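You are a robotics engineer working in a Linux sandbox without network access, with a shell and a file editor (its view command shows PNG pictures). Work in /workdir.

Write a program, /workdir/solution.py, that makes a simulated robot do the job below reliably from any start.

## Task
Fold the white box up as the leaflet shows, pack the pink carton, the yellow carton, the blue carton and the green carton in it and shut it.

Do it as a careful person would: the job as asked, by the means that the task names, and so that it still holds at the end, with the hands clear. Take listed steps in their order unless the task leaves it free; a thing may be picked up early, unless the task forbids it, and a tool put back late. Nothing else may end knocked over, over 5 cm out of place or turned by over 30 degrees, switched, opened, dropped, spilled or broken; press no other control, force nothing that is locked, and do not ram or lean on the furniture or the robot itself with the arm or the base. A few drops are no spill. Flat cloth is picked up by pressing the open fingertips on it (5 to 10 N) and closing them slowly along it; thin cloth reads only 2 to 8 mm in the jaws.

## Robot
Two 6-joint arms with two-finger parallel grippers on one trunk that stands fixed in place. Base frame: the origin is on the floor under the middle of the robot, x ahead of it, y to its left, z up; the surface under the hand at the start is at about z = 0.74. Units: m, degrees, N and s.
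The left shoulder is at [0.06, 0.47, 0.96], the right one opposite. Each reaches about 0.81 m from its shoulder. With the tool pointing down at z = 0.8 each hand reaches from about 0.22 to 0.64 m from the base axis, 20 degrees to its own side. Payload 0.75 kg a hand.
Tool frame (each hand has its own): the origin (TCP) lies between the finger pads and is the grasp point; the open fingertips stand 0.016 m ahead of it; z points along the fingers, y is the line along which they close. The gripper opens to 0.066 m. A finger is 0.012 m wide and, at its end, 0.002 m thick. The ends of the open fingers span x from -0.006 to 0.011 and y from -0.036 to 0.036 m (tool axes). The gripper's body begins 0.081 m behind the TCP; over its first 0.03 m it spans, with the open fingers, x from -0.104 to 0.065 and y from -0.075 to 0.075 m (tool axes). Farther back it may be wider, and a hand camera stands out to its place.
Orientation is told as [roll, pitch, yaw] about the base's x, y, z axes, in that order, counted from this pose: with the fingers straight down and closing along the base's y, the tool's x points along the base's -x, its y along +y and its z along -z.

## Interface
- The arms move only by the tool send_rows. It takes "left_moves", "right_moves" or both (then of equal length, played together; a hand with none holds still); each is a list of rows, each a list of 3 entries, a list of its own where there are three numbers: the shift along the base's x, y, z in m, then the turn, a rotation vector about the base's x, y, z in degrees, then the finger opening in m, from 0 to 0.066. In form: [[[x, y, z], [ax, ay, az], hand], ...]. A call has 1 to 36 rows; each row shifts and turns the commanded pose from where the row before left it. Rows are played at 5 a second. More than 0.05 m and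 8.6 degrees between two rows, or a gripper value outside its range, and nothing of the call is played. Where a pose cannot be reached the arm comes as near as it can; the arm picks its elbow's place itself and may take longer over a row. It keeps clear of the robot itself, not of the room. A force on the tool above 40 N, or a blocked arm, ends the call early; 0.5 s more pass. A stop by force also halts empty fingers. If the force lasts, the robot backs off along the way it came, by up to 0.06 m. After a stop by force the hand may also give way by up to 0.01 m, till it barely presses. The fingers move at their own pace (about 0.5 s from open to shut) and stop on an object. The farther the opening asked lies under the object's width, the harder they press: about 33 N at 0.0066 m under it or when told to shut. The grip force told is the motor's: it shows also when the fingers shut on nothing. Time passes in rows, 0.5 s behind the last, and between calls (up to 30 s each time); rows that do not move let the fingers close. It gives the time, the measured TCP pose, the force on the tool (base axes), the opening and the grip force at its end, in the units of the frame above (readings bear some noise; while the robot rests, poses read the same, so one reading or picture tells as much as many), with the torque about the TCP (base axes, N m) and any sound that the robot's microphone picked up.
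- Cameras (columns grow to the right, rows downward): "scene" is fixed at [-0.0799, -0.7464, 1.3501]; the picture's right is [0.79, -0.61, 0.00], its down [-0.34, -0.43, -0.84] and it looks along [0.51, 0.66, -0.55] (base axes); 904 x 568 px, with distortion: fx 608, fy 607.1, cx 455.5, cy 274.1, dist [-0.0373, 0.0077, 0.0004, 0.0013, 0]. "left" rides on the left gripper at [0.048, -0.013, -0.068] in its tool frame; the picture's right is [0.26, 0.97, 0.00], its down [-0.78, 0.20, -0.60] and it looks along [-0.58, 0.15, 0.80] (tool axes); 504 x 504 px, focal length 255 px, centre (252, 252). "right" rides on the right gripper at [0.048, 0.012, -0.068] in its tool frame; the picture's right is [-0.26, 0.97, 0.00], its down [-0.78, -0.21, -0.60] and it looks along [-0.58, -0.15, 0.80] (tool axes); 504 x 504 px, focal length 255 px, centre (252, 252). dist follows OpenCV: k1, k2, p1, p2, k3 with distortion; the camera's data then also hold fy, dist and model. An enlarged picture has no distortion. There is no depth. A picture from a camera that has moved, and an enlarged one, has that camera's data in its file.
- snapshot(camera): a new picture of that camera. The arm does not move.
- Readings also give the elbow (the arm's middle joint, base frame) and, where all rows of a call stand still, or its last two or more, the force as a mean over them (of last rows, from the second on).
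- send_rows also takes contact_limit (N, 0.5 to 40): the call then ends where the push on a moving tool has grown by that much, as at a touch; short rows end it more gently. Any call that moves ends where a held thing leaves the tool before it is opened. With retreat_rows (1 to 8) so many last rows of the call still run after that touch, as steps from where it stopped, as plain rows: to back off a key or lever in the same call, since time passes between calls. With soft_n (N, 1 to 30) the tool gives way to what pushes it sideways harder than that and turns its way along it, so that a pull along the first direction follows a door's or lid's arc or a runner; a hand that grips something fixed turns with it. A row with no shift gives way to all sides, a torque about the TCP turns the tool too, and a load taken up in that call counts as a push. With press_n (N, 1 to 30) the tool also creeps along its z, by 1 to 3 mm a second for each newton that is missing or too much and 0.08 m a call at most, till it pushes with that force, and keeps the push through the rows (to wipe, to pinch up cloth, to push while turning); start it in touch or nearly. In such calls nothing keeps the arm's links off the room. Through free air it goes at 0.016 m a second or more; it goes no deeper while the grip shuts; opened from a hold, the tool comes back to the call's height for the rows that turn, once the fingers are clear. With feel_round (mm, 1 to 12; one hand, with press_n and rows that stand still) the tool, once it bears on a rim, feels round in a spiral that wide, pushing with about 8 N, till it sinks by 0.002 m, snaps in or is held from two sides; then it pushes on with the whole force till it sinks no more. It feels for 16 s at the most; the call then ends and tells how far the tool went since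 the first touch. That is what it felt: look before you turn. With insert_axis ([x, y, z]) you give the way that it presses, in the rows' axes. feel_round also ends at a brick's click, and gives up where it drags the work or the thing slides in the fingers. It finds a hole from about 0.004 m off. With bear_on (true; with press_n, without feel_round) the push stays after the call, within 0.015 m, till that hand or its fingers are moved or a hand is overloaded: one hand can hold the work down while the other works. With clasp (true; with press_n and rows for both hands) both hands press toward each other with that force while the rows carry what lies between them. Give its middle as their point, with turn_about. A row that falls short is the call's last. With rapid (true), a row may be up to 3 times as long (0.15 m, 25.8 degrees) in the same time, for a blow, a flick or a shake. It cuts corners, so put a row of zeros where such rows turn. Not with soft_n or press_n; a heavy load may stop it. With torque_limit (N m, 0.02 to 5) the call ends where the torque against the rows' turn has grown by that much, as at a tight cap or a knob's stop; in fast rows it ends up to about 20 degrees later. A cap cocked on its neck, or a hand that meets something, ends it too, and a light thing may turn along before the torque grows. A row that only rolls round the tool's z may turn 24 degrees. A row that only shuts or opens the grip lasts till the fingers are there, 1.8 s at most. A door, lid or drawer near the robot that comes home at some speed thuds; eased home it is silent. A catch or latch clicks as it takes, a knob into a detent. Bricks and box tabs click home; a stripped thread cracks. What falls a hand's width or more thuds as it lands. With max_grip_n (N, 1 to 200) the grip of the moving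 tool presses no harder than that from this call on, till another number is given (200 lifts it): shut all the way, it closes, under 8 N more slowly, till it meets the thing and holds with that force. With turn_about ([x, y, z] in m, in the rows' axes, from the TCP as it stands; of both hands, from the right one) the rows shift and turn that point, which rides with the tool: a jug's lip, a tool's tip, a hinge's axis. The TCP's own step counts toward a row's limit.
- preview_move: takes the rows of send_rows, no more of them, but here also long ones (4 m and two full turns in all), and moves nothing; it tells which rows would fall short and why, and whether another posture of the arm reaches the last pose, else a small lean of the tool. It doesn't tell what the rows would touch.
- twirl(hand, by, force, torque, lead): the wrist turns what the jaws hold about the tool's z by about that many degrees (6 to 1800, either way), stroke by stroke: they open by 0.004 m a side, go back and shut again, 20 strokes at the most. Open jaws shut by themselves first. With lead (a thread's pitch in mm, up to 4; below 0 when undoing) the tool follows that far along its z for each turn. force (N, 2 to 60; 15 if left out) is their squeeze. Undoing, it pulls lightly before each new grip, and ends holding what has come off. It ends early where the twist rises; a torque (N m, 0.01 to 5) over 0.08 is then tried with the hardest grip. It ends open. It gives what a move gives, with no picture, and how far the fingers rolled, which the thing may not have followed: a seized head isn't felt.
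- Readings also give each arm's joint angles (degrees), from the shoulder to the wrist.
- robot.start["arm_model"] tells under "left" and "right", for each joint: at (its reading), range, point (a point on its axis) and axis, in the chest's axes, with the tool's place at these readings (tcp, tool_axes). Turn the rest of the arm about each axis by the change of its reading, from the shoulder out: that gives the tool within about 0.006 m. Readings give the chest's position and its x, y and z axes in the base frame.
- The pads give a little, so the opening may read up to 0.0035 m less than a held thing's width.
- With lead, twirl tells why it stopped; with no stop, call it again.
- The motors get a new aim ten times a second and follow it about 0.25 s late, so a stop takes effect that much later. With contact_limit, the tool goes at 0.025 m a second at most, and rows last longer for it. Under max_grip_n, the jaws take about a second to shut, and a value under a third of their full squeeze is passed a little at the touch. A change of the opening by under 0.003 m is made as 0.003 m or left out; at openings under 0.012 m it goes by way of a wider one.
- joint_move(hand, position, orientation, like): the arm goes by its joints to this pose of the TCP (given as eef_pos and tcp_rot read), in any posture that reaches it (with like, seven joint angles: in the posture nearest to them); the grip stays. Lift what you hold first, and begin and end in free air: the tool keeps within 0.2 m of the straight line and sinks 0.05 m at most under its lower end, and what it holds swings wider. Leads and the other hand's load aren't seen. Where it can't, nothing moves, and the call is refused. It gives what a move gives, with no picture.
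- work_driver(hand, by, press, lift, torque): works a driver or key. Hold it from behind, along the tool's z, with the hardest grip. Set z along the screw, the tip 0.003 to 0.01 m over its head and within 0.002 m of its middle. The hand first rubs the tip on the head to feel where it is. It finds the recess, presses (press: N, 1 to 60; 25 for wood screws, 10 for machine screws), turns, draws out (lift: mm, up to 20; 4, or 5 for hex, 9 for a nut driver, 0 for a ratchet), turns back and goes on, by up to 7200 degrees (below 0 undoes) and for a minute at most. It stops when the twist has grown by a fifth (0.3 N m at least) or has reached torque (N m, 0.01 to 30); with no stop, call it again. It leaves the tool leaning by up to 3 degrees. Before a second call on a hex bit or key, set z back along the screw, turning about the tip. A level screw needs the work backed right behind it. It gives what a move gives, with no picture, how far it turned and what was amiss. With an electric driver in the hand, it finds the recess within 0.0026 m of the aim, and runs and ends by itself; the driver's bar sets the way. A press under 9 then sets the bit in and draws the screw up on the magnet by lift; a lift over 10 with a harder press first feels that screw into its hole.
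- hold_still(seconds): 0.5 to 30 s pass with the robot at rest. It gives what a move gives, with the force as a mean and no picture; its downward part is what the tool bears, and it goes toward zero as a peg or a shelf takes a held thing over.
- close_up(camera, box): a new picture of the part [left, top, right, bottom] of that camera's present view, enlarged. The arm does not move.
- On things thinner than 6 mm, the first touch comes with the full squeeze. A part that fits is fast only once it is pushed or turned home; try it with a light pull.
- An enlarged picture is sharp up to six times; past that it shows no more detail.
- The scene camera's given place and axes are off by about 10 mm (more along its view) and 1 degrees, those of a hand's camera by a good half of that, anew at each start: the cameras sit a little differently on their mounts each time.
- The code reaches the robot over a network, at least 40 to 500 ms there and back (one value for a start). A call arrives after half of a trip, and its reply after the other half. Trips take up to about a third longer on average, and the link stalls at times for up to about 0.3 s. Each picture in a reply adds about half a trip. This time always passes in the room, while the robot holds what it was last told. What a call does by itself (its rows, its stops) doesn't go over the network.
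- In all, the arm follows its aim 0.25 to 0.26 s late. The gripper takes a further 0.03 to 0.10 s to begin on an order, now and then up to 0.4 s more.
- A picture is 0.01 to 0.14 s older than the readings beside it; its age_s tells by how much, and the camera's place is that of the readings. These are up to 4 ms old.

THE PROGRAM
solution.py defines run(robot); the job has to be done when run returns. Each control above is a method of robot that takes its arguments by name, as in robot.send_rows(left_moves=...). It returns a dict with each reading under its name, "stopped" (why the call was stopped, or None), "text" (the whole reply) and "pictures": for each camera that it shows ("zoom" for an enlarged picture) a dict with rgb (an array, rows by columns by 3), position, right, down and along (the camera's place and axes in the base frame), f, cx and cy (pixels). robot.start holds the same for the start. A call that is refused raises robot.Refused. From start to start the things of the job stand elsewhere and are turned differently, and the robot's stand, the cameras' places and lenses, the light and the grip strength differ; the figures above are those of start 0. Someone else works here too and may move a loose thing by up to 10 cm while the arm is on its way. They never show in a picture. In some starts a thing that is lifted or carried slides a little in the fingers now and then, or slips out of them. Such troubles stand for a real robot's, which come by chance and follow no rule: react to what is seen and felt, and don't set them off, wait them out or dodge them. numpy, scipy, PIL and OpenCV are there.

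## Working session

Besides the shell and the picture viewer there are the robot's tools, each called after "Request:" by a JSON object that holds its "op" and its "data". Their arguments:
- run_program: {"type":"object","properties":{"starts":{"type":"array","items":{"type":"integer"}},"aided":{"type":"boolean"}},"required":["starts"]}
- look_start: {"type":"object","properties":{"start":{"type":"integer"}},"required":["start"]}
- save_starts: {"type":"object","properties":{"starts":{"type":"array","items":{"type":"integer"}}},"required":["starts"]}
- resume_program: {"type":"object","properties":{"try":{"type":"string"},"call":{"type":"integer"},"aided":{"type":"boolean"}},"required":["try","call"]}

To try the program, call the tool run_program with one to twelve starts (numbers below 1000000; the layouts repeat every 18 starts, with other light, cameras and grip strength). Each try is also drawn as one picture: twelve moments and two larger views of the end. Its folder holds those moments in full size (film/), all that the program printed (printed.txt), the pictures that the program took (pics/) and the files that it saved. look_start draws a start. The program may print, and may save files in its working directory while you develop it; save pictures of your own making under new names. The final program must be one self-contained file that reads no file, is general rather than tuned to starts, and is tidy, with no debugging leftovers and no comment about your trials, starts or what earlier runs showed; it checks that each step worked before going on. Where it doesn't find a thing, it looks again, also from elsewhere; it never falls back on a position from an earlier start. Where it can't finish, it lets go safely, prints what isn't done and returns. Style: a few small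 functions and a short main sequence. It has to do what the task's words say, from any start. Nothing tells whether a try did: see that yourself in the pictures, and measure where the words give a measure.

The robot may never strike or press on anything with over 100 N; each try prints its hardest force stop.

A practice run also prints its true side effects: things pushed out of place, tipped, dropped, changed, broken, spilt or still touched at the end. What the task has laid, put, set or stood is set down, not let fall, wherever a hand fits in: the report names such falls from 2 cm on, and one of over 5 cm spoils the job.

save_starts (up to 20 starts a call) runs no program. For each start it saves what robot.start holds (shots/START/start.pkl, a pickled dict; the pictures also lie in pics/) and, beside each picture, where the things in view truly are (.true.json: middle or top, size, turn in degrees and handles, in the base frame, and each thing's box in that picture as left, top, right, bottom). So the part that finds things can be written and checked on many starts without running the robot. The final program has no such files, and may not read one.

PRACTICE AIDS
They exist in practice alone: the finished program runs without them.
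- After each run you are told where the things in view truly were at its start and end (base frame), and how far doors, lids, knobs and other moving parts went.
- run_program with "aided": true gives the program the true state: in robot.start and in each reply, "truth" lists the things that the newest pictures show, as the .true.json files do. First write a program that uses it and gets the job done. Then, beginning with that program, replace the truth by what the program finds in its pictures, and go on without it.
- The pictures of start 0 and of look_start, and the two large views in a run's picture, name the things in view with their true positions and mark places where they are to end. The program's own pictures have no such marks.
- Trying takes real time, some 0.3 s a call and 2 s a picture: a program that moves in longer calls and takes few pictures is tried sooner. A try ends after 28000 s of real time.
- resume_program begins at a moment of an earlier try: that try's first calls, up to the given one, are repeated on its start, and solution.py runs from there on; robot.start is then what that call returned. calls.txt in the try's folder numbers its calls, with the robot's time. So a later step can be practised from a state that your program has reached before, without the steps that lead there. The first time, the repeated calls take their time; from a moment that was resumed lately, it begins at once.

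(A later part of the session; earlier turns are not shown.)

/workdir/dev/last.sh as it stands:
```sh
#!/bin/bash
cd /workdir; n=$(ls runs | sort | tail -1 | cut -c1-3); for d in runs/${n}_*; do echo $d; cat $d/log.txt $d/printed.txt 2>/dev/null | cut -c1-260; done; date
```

Request:
{"op": "resume_program", "data": {"try": "024_start15", "call": 8, "aided": true}}

```text
start 15: the program ran to its end; ended at 586 s after 354 calls; force stops 0; side effects: none; picture: runs/032_start15/film.png
truly, at the start (base frame, m): white box middle [0.394, -0.181, 0.741], turned -177.0 degrees; pink carton middle [0.581, 0.222, 0.76], turned 115.0 degrees; white box inside top [0.394, -0.183, 0.743], turned -177.0 degrees; yellow carton middle [0.499, 0.244, 0.76], turned 105.0 degrees; blue carton middle [0.454, 0.173, 0.76], turned 108.0 degrees; green carton middle [0.372, 0.195, 0.76], turned 118.0 degrees; order board middle [0.486, 0.212, 0.744], turned 111.0 degrees; white box inner wall middle [0.385, -0.014, 0.741], turned to -0.0 degrees (shut 90.0, open 0.0); white box right front ear middle [0.266, -0.08, 0.741], turned to -0.0 degrees (shut 90.0, open 0.0); white box wall top middle [0.387, -0.043, 0.741], turned to -0.0 degrees (shut 90.0, open 0.0); white box front wall middle [0.388, -0.073, 0.741], turned to -0.0 degrees (shut 90.0, open 0.0); white box right side middle [0.271, -0.187, 0.741], turned to 0.0 degrees (shut 90.0, open 0.0); white box right back ear middle [0.277, -0.294, 0.741], turned to 0.0 degrees (shut 90.0, open 0.0); white box left front ear middle [0.511, -0.067, 0.741], turned to -0.0 degrees (shut 90.0, open 0.0); white box back wall middle [0.399, -0.289, 0.741], turned to -0.0 degrees (shut 90.0, open 0.0); white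 box left side middle [0.517, -0.175, 0.741], turned to 0.0 degrees (shut 90.0, open 0.0)
truly, at the end (base frame, m): white box middle [0.38, -0.129, 0.742], turned -177.0 degrees; pink carton middle [0.581, 0.222, 0.76], turned 115.0 degrees; white box inside top [0.381, -0.131, 0.743], turned -177.0 degrees; yellow carton middle [0.499, 0.244, 0.76], turned 105.0 degrees; blue carton middle [0.454, 0.173, 0.76], turned 108.0 degrees; green carton middle [0.372, 0.195, 0.76], turned 118.0 degrees; white box right lid wing middle [0.303, -0.348, 0.761], turned to 103.4 degrees (shut 90.0, open 0.0); white box right back ear middle [0.279, -0.242, 0.766], turned to 0.0 degrees (shut 90.0, open 0.0); white box lid flap middle [0.393, -0.411, 0.763], turned to 103.5 degrees (shut 90.0, open 0.0); white box lid middle [0.39, -0.34, 0.741], turned to 0.0 degrees (shut 90.0, open 0.0); white box back wall middle [0.385, -0.237, 0.742], turned to -0.0 degrees (shut 90.0, open 0.0); white box right side middle [0.274, -0.134, 0.766], turned to 67.5 degrees (shut 90.0, open 0.0); white box left lid wing middle [0.501, -0.339, 0.748], turned to 18.8 degrees (shut 90.0, open 0.0); white box left back ear middle [0.488, -0.232, 0.767], turned to -0.9 degrees (shut 90.0, open 0.0); white box inner wall middle [0.373, 0.038, 0.742], turned to 0.0 degrees (shut 90.0, open 0.0); white box right front ear middle [0.269, -0.027, 0.766], turned to -0.0 degrees (shut 90.0, open 0.0)
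truly, parts that move: white box inner wall turns from 90 (shut) to 0 (open) degrees: -0 at the start, -0 to -0 on the way, 0 at the end; white box right front ear turns from 90 (shut) to 0 (open) degrees: -0 at the start, -0 to -0 on the way, -0 at the end; white box wall top turns from 90 (shut) to 0 (open) degrees: -0 at the start, -0 to -0 on the way, 0 at the end; white box front wall turns from 90 (shut) to 0 (open) degrees: -0 at the start, -0 to 0.1 on the way, 0 at the end; white box right side turns from 90 (shut) to 0 (open) degrees: 0 at the start, 0 to 124.8 on the way, 67.5 at the end; white box right back ear turns from 90 (shut) to 0 (open) degrees: 0 at the start, 0 to 0 on the way, 0 at the end; white box left front ear turns from 90 (shut) to 0 (open) degrees: -0 at the start, -1 to 0.6 on the way, -1 at the end; white box back wall turns from 90 (shut) to 0 (open) degrees: -0 at the start, -0.1 to -0 on the way, -0 at the end
```

```bash
cd /workdir && dev/last.sh
```

```text
runs/032_start15
look1 r t25 ok 118/118 [ 392.3 -179.8  739.7  183. ] err [-1.7  1.2] 0 |  | true 
press  t27 o [54.   0.9] i [-11.8   3.8] l 2.5 F [ 1  0 24] g 65.9/0 0.0
close  t29 o [52.6  1.6] i [-11.    3.7] l 1.8 F [ 3  1 25] g 63.6/8 0.7
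roll   t31 o [47.6 23.5] i [-11.2   4.1] l -18.3 F [ 6  6 22] g 62.0/8 25.2
roll   t34 o [37.9 37.9] i [-6.2  5. ] l -36.7 F [ 5  3 19] g 55.0/6 44.1
look2 r t40 ok 137/139 [ 398.6 -178.4  739.7  182.3] err [-2.4  0.6] 0 | rs=21 | true rs=17.8
sw43   t49 o [42.  22.3] i [-14.4   4. ] l -18.0 F [ 1  1 22] g 59.3/8 41.8
sw70   t52 o [32.4 35.4] i [-9.2  4.4] l -36.7 F [ 5  5 27] g 51.9/8 61.3
sw75   t58 o [31.2 34.6] i [-7.5  5.6] l -36.9 F [ 5  3 26] g 48.4/8 45.7
sw75   t59 o [31.1 34.7] i [-7.6  5.6] l -37.1 F [ 8  5 27] g 48.4/8 45.9
look3 r t65 ok 109/139 [ 405.6 -177.8  739.7  181.8] err [-4.4  0.2] -0 | rs=33 | true rs=27.5
sw60   t74 o [36.1 20.8] i [-13.8   4.2] l -18.5 F [ 1  1 18] g 52.6/6 51.8
sw84   t77 o [28.  32.1] i [-7.7  4.9] l -37.3 F [ 4  2 22] g 44.9/6 70.6
sw85   t78 o [28.3 32.2] i [-7.2  4.7] l -37.8 F [ 8  5 24] g 44.9/8 70.5
look4 r t84 ok 123/154 [ 412.3 -175.4  739.8  182.2] err [-2.7  1.6] 0 | rs=39 | true rs=38.0
sw83   t92 o [17.8 14.2] i [-13.4   4. ] l -18.1 F [-3  1 17] g 32.8/4 82.6
sw140  t95 o [-3.3 10.3] i [-11.1   4.5] l -36.6 F [ 2  3 21] g 9.7/1 124.3
look5 r t101 FAIL 62/107 [ 407.1 -172.9  739.8  181.8] err [-14.9   1.1] -0 | rs=82 | true rs=68.8
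sw89   t109 o [15.8 13.1] i [-11.6   4. ] l -18.3 F [-1  2 19] g 28.9/0 81.3
sw141  t112 o [-2.4 10.9] i [-10.8   4.6] l -36.9 F [ 2  2 18] g 10.5/0 117.2
look6 r t119 FAIL 69/148 [ 409.3 -169.6  739.8  182.1] err [-14.7   1.4] 0 | rs=93 | true rs=68.8
sw89   t127 o [14.3 13.2] i [-13.6   4. ] l -18.3 F [ 1  1 20] g 29.3/0 79.9
sw150  t130 o [-6.   9.9] i [-12.9   4.8] l -37.1 F [ 1  1 17] g 8.6/0 119.0
look7 r t136 FAIL 69/148 [ 413.5 -167.4  739.8  182.1] err [-14.5   1.6] 0 | rs=92 | true rs=68.2
sw89   t144 o [12.5 13.5] i [-16.8   4. ] l -18.1 F [ 0  1 19] g 30.8/0 74.5
sw134  t147 o [-5.4 12.7] i [-16.7   4.4] l -36.6 F [ 2  3 20] g 14.0/0 110.7
sw134  t148 o [-5.5 12.7] i [-16.8   4.4] l -36.6 F [ 3  2 20] g 14.0/0 110.7
look8 r t154 ok 117/149 [ 427.5 -163.1  739.8  182.6] err [-4.5  1.9] 1 | rs=69 | true rs=67.9
the right side does not stay folded
look9 r t158 ok 96/96 [ 429.9 -161.8  739.3  182.9] err [-2.1  3.2] 1 | rs=67 | true lfe=0.6 rs=67.9
press  t161 o [53.8 -0.4] i [-11.2   2.6] l 2.7 F [-2 -1 20] g 65.1/0 0.1
close  t162 o [53.   0.8] i [-10.9   2.7] l 1.7 F [ 7  3 18] g 64.0/8 1.2
roll   t165 o [46.5 22.1] i [-11.8   3.4] l -17.9 F [ 2  1 14] g 61.2/8 24.8
roll   t168 o [25.7 28.9] i [-9.9  3.7] l -35.4 F [ 1  2 13] g 43.7/0 8.8
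look10 r t174 ok 119/119 [ 427.  -162.8  739.4  182.8] err [-2.   3.2] -0 | ls=9 rs=67 | true lfe=0.6 ls=8.8 rs=67.9
sw30   t183 o [46.9 21.9] i [-10.2   3.2] l -18.1 F [-1 -1 27] g 60.1/8 32.4
   STOP t188 stopped in row 3 (right hand): the held thing left the tool; the commanded pose is now the measured one []
sw65   t188 o [37.6 34.7] i [-3.7  4. ] l -36.7 F [-1 -1  2] g 51.5/0 33.6
sw84   t188 o [26.6 26.8] i [-5.   3.9] l -35.8 F [ 3  2 16] g 39.0/0 22.3
sw101  t189 o [14.4 18.6] i [-5.9  4. ] l -35.6 F [ 5  2 10] g 25.0/0 22.3
sw116  t190 o [ 2.2 10.2] i [-6.6  3.8] l -35.7 F [ 5  2 10] g 10.9/0 22.3
sw156  t191 o [-3.3  6.1] i [-6.4  3.8] l -35.9 F [ 7  2 11] g 3.9/0 22.3
look11 r t198 ok 109/110 [ 419.4 -164.3  739.4  182.9] err [-1.6  4.7] -0 | ls=20 rs=67 | true lfe=0.6 ls=22.3 rs=67.9
sw49   t207 o [40.6 20.1] i [-9.8  3.6] l -18.2 F [ 5  3 12] g 53.0/6 44.5
sw77   t210 o [25.8 30.8] i [-10.5   4.3] l -36.2 F [ 5  2 17] g 44.9/8 60.1
look12 r t217 ok 97/112 [ 408.3 -165.9  739.4  182.7] err [-1.7  4.1] 1 | ls=30 rs=67 | true lfe=0.6 ls=31.3 rs=67.8
sw68   t225 o [26.7 17. ] i [-15.7   3.4] l -17.7 F [-3  0 24] g 44.5/4 70.1
sw114  t228 o [-0.6 14.2] i [-15.5   3.6] l -35.5 F [ 1  1 18] g 18.3/0 115.0
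sw137  t229 o [-5.8 10.2] i [-14.3   4.1] l -36.0 F [ 4  4 19] g 10.5/4 127.7
sw137  t230 o [-5.8 10.1] i [-14.3   4. ] l -36.0 F [ 4  3 19] g 10.5/4 128.0
look13 r t236 ok 86/100 [ 404.7 -166.6  739.5  183.7] err [-0.3  4.4] 1 | ls=73 rs=67 | true lfe=0.5 ls=72.5 rs=67.8
sw134  t245 o [-10.8  14.7] i [-44.5   3.7] l -18.1 F [ 0  1 16] g 35.5/6 129.0
sw138  t246 o [-16.6  18. ] i [-44.8   3.7] l -26.9 F [ 2  2 18] g 31.6/4 134.7
sw138  t247 o [-16.8  18.1] i [-45.    3.7] l -27.0 F [ 3  3 17] g 31.6/2 134.7
look14 r t253 ok 81/95 [ 396.  -166.1  739.5  184.6] err [-2.   3.9] 1 | ls=79 rs=67 | true lbe=-1.0 lfe=-1.0 ls=78.8 rs=67.7
look15 r t256 ok 136/176 [ 395.9 -166.6  739.6  184.6] err [-2.1  3.4] 1 | ls=79 rs=67 | true lbe=-1.0 ls=78.8 rs=67.7
press  t258 o [46.6 -0.4] i [-18.4   2.7] l 2.7 F [-1 -1 18] g 65.1/0 0.1
close  t260 o [45.4  0.4] i [-17.4   2.7] l 2.0 F [ 6  0 18] g 62.8/8 0.8
roll   t262 o [27.7 12.1] i [-17.8   3. ] l -11.3 F [-3 -1 13] g 46.4/1 0.0
look16 r t267 ok 148/179 [ 395.  -166.7  739.7  184.1] err [-1.   3.3] 0 | ls=79 llw=-1 rs=67 | true lbe=-1.0 ls=78.7
look17 r t269 ok 134/167 [ 394.8 -166.6  739.9  184.2] err [-1.2  3.4] 0 | ls=79 llw=-2 rs=67 | true lbe=-1.0 ls=78.7 rs=67.7
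press  t272 o [49.3  0. ] i [-16.2   3.1] l 2.7 F [ 2  0 19] g 65.5/0 0.0
close  t273 o [44.6  0.4] i [-14.6   2.6] l 2.1 F [ 6  1 17] g 59.3/8 0.9
roll   t276 o [37.6 15.2] i [-18.8   3.2] l -12.0 F [5 0 8] g 57.7/8 19.5
roll   t278 o [20.8 19.5] i [-16.2   3.8] l -23.0 F [2 0 5] g 40.2/0 8.3
look18 r t284 ok 146/179 [ 390.9 -166.9  739.9  184.2] err [-1.1  3.1] 0 | ls=79 llw=7 rs=67 | true lbe=-1.0 llw=8.3 ls=78.6
look19 r t286 ok 142/177 [ 390.9 -166.7  740.   184.2] err [-1.1  3.3] 0 | ls=79 llw=7 rs=67 | true lbe=-1.0 llw=8.3 ls=78.6 rs=67.7
press  t288 o [46.8 -0.2] i [-18.2   2.8] l 2.6 F [-1  0 20] g 65.1/0 8.3
close  t290 o [44.6  0.3] i [-16.6   2.7] l 2.2 F [ 4  0 19] g 61.2/8 8.9
roll   t292 o [40.3 15.4] i [-17.7   3.1] l -12.0 F [ 5  0 10] g 59.3/8 29.0
roll   t294 o [22.6 20.3] i [-16.1   3.8] l -23.1 F [ 1 -1  4] g 42.1/0 16.4
look20 r t300 ok 146/174 [ 383.7 -164.2  740.   182.8] err [-1.3  3.8] 1 | ls=79 llw=7 rs=67 | true lbe=-1.0 llw=16.4 ls=78.5
look21 r t302 ok 135/176 [ 383.5 -164.6  739.9  183. ] err [-1.5  3.4] 1 | ls=79 llw=8 rs=67 | true lbe=-1.0 llw=16.4 ls=78.5 rs=67.7
press  t305 o [46.4 -0.2] i [-19.1   2.6] l 2.5 F [ 1 -1 20] g 65.5/0 16.4
close  t306 o [41.3  0.6] i [-18.3   2.7] l 2.0 F [ 2  0 20] g 59.7/8 17.1
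roll   t308 o [33.8 14.3] i [-17.6   3.4] l -12.0 F [3 1 6] g 52.6/3 35.6
roll   t310 o [20.3 20.1] i [-17.3   3.8] l -23.6 F [ 6 -1  8] g 41.0/8 41.0
look22 r t316 ok 134/166 [ 370.7 -162.5  739.9  181.3] err [-1.3  4.5] 0 | ls=79 llw=8 rs=67 | true lbe=-1.0 llw=18.8 ls=78.4 lf=0.4
the left lid wing could not be lifted
look23 r t320 ok 50/55 [ 369.9 -164.2  740.2  181.6] err [-2.1  2.8] 1 | ls=79 llw=9 rs=67 | true lbe=-1.0 llw=18.8 ls=78.4 lf=0.4
press  t323 o [45.3  0.3] i [-20.1   2.7] l 2.1 F [ 0  2 20] g 65.5/0 0.4
close  t324 o [44.3  0.8] i [-20.1   2.6] l 1.6 F [ 1  1 23] g 64.4/8 1.3
roll   t327 o [28.9 18.5] i [-17.5   3.4] l -18.1 F [-2 -1 12] g 48.8/0 0.0
look24 r t333 ok 58/66 [ 370.8 -160.9  740.2  181.6] err [-1.2  2.1] 1 | ls=79 llw=9 rs=67 | true lbe=-1.0 llw=18.8
look25 r t335 ok 50/56 [ 370.6 -161.1  740.2  181.6] err [-1.4  1.9] 1 | ls=79 llw=9 rs=67 | true lbe=-1.0 llw=18.8 ls=78.4 rs=67.7
press  t337 o [46.7 -0. ] i [-18.8   2.6] l 2.3 F [ 2 -1 24] g 65.5/0 0.1
close  t338 o [44.1  0.4] i [-19.    2.5] l 1.9 F [ 2 -1 27] g 63.2/8 0.8
roll   t341 o [39.1 21.8] i [-18.1   3.4] l -17.9 F [ 2 -4 22] g 60.1/9 28.3
roll   t344 o [29.8 33.7] i [-10.3   4.2] l -36.4 F [ 4  3 17] g 49.9/4 47.5
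look26 r t350 ok 51/65 [ 372.8 -154.8  740.2  181.7] err [-0.2  2.2] 1 | lf=12 ls=79 llw=9 rs=67 | true lbe=-1.0 llw=18.8 lf=21.5
sw45   t359 o [34.9 19.6] i [-15.6   3.4] l -17.8 F [ 0 -3 24] g 53.0/8 46.2
sw78   t362 o [28.7 29.3] i [-5.6  4.2] l -36.2 F [ 4  2 23] g 42.5/7 63.0
sw79   t363 o [29.5 28.9] i [-4.3  3.9] l -36.5 F [ 5  1 28] g 42.1/7 62.0
look27 r t369 ok 53/63 [ 374.3 -153.5  740.2  181.6] err [1.3 3.5] 1 | lf=26 ls=79 llw=10 rs=67 | true lbe=-1.0 llw=18.8 lf=32.7
sw80   t377 o [14.9 13.7] i [-18.9   3. ] l -17.6 F [-1  3 16] g 35.5/2 82.9
sw140  t379 o [-7.6 11.1] i [-17.7   3.9] l -35.6 F [-1  2 22] g 12.5/3 138.7
sw152  t380 o [-8.4  9.8] i [-15.7   4.5] l -36.5 F [ 2 -1 26] g 9.0/13 144.2
sw152  t381 o [-8.4  9.8] i [-15.7   4.5] l -36.5 F [ 2  0 29] g 9.0/14 144.3
look28 r t387 ok 47/62 [ 375.9 -151.6  740.2  181.8] err [2.9 3.4] 1 | lf=80 ls=79 llw=10 rs=67 | true lbe=-1.0 llw=18.8 lf=82.1
sw140  t396 o [-12.5  14.5] i [-47.9   3.4] l -17.4 F [-2  4 16] g 37.1/3 141.8
sw156  t398 o [-23.9  14.8] i [-46.7   3.5] l -26.3 F [-2  3 18] g 25.4/0 155.2
sw170  t399 o [-33.    9.3] i [-44.6   3.5] l -26.5 F [-1  0 22] g 12.9/0 169.8
sw173  t400 o [-35.1   8.1] i [-43.8   3.8] l -26.8 F [ 0  1 22] g 9.7/0 172.0
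look29 r t406 ok 42/60 [ 377.2 -147.7  740.2  181.9] err [3.2 3.3] 1 | lf=86 ls=79 llw=9 rs=67 | true lbe=-1.0 llw=18.8 lf=100.0
sw152  t414 o [-16.4  12.9] i [-46.9   3.4] l -17.3 F [-3  2 17] g 32.0/1 153.4
sw165  t416 o [-28.5  11.7] i [-44.9   3.5] l -26.4 F [-1  4 14] g 18.3/0 165.1
sw173  t416 o [-34.2   8. ] i [-39.5   5.3] l -27.4 F [ 1  2 27] g 5.9/8 172.0
sw173  t417 o [-34.3   8. ] i [-39.5   5.3] l -27.6 F [ 3  0 23] g 5.9/8 172.0
look30 r t423 ok 41/60 [ 379.3 -145.   740.2  181.8] err [4.3 4. ] -0 | lf=86 ls=79 llw=9 rs=67 | true lbe=-1.0 llw=18.8 lf=102.9
sw157  t432 o [-19.6  12.2] i [-46.7   3.4] l -18.0 F [-3  1 15] g 28.5/1 158.3
sw166  t434 o [-30.7  11.2] i [-45.7   3.6] l -26.7 F [-1  1 19] g 16.8/0 166.7
sw173  t434 o [-35.7   8.2] i [-42.2   4.8] l -27.3 F [ 1 -1 23] g 7.4/5 172.0
sw173  t435 o [-35.6   8.1] i [-42.2   4.7] l -27.4 F [ 2 -3 24] g 7.4/6 172.0
look31 r t441 FAIL 13/23 [ 377.8 -142.5  740.2  183.2] err [0.8 2.5] 1 | lf=92 ls=79 llw=9 rs=67 | true lbe=-1.0 llw=18.8 lf=103.6
sw157  t450 o [-18.3  12.1] i [-46.5   3.1] l -17.7 F [-2  3 15] g 29.6/2 152.5
sw168  t451 o [-30.6  10.3] i [-44.6   3.4] l -26.5 F [-1  3 16] g 15.6/0 166.3
sw174  t452 o [-35.3   7.6] i [-42.2   4.1] l -27.1 F [ 1  1 19] g 7.8/14 172.0
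sw173  t453 o [-33.8   8.2] i [-42.8   3.6] l -27.4 F [ 2  0 23] g 10.1/0 171.4
look32 r t459 ok 38/58 [ 381.8 -137.5  740.2  183. ] err [3.8 3.5] 1 | lf=85 ls=79 llw=9 rs=67 | true lbe=-1.0 llw=18.8 lf=103.7
the lid flap does not stay folded
look33 r t464 ok 202/258 [ 376.3 -139.3  740.8  183. ] err [-1.7  1.7] 1 | lf=87 ls=79 llw=12 rs=67 | true lbe=-1.0 llw=18.8 ls=78.3 lf=103.7 rs=67.6
press  t466 o [49.7 -0.3] i [-15.7   2.4] l 2.4 F [ 1  1 22] g 65.5/0 0.1
close  t468 o [46.4  0.9] i [-13.3   2.7] l 1.8 F [-1 -1 11] g 59.7/8 1.1
roll   t471 o [40.7 21.1] i [-13.6   2.7] l -18.7 F [ 7  2 21] g 57.3/8 28.5
roll   t473 o [28.9 35.6] i [-13.2   4. ] l -37.0 F [ 8  3 21] g 52.6/7 52.0
look34 r t479 ok 204/311 [ 377.8 -133.2  740.6  183.1] err [-2.2  5.8] 0 | lf=87 ls=79 llw=13 rs=67 rlw=26 | true lbe=-1.0 llw=18.8 lf=103.6 rlw=25.2 rs=67.6
sw52   t487 o [37.7 18.7] i [-8.8  3. ] l -18.7 F [ 5  2 32] g 49.1/7 50.3
sw81   t491 o [26.  28.5] i [-6.8  3.9] l -36.9 F [ 3  3 28] g 41.0/8 77.1
sw81   t492 o [25.5 28.5] i [-6.6  3.7] l -37.7 F [ 8  4 36] g 40.6/7 77.8
look35 r t498 ok 209/320 [ 376.2 -132.2  740.5  182.9] err [-1.8  6.8] 1 | lf=87 ls=79 llw=13 rs=67 rlw=42 | true lbe=-1.0 llw=18.8 ls=78.3 lf=103.6 rlw=42.6 rs=67.6
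sw92   t506 o [12.7 12.3] i [-15.1   3.2] l -18.1 F [-1  3 23] g 29.3/0 93.0
sw153  t509 o [-6.9 10.1] i [-15.3   3.8] l -37.1 F [ 4  3 31] g 10.5/9 148.7
sw153  t510 o [-7.  10.2] i [-15.3   3.8] l -37.4 F [ 2  2 30] g 10.5/8 148.9
look36 r t516 ok 196/304 [ 376.2 -130.4  740.3  182.7] err [-1.8  6.6] 1 | lf=88 ls=79 llw=13 rs=67 rlw=84 | true lbe=-1.0 llw=18.8 ls=78.2 lf=103.5 rlw=84.7 rs=67.6
sw139  t525 o [-7.  14.4] i [-41.5   3.1] l -18.0 F [ 0  2 25] g 36.3/2 136.1
sw156  t526 o [-20.2  14.6] i [-41.7   3.6] l -27.0 F [-2  1 23] g 24.2/0 155.0
sw162  t527 o [-23.2  12.5] i [-41.3   3.3] l -27.2 F [ 1  1 27] g 20.3/0 160.3
look37 r t533 FAIL 121/275 [ 376.8 -121.8  740.3  182.8] err [-3.2 13.2] 1 | lf=88 ls=79 llw=13 rs=67 rlw=82 | true lbe=-1.0 llw=18.8 lf=103.5 rlw=93.7 rs=67.6
sw152  t541 o [-6.9 12.3] i [-34.7   2.9] l -18.6 F [ 3  2 24] g 29.3/0 145.5
sw165  t542 o [-19.9  11. ] i [-34.8   3.3] l -27.4 F [ 1  2 24] g 16.8/0 162.8
sw171  t544 o [-25.4   8.4] i [-34.6   3.5] l -27.9 F [ 5  2 29] g 10.5/8 169.3
sw171  t544 o [-25.5   8.5] i [-34.8   3.5] l -28.1 F [ 6  2 30] g 10.5/7 169.4
look38 r t550 ok 196/304 [ 376.4 -127.3  740.2  182.6] err [-2.6  7.7] 1 | lf=88 ls=79 llw=13 rs=67 rlw=81 | true lbe=-1.0 llw=18.8 lf=103.5 rlw=100.7 rs=67.6
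sw152  t559 o [-11.   12.8] i [-40.7   3.1] l -18.2 F [-1  2 20] g 31.2/1 149.0
sw165  t560 o [-24.5  11.8] i [-40.4   3.6] l -27.1 F [ 1  4 25] g 17.9/0 163.6
sw174  t562 o [-32.    7.5] i [-39.2   3.7] l -27.9 F [ 4  3 30] g 8.2/8 172.0
sw174  t562 o [-32.    7.4] i [-39.3   3.6] l -28.2 F [ 5  4 33] g 8.2/8 172.0
look39 r t568 FAIL 122/288 [ 377.1 -119.   740.2  182.6] err [-2.9 13. ] 1 | lf=88 ls=79 llw=13 rs=67 rlw=82 | true lbe=-1.0 llw=18.8 lf=103.5 rlw=103.1 rs=67.5
sw137  t576 o [-3.2 14.7] i [-38.1   3.3] l -18.1 F [ 0  0 14] g 36.7/2 129.5
sw160  t578 o [-18.1  13.3] i [-37.5   3.2] l -27.4 F [ 0  3 19] g 21.8/0 156.0
sw172  t578 o [-27.4   8.4] i [-37.    3.3] l -27.9 F [ 3  2 22] g 10.9/0 170.4
sw174  t579 o [-29.4   7.3] i [-37.    3.3] l -27.9 F [ 6  4 28] g 8.6/9 171.8
sw174  t580 o [-29.4   7.3] i [-37.    3.3] l -27.9 F [ 6  5 28] g 8.6/8 171.8
look40 r t586 ok 183/281 [ 378.4 -122.6  740.1  182.9] err [-1.6  6.4] -0 | lf=88 ls=79 llw=13 rs=67 rlw=83 | true lbe=-0.9 llw=18.8 lf=103.5 rlw=103.4 rs=67.5
the right lid wing does not stay folded
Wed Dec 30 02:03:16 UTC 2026
```

```bash
cd /workdir && ls && wc -l src/*.py dev/*.py
```

```text
dev
pics
runs
shots
solution.py
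src
start0
   472 src/a_base.py
   104 src/b_cell.py
   141 src/c_fold.py
    32 dev/an1.py
    19 dev/an2.py
    26 dev/an3.py
    44 dev/an4.py
    43 dev/an5.py
    20 dev/an6.py
    17 dev/an7.py
    18 dev/b2.py
    13 dev/build.py
    52 dev/devtools.py
    20 dev/e1.py
    16 dev/e10.py
    24 dev/e11.py
    30 dev/e12.py
    24 dev/e13.py
     8 dev/e14.py
     8 dev/e15.py
    18 dev/e16.py
    15 dev/e2.py
    11 dev/e3.py
    21 dev/e4.py
    19 dev/e5.py
    13 dev/e6.py
    12 dev/e7.py
    36 dev/e8.py
    36 dev/e9.py
    21 dev/geo.py
   112 dev/lib.py
    71 dev/lib0.py
    15 dev/maps.py
    26 dev/maps2.py
    16 dev/ortho.py
    73 dev/prims.py
     9 dev/sheet.py
   122 dev/vis.py
     5 dev/x.py
    30 dev/x1.py
    10 dev/xc.py
    15 dev/xx.py
  1837 total
```

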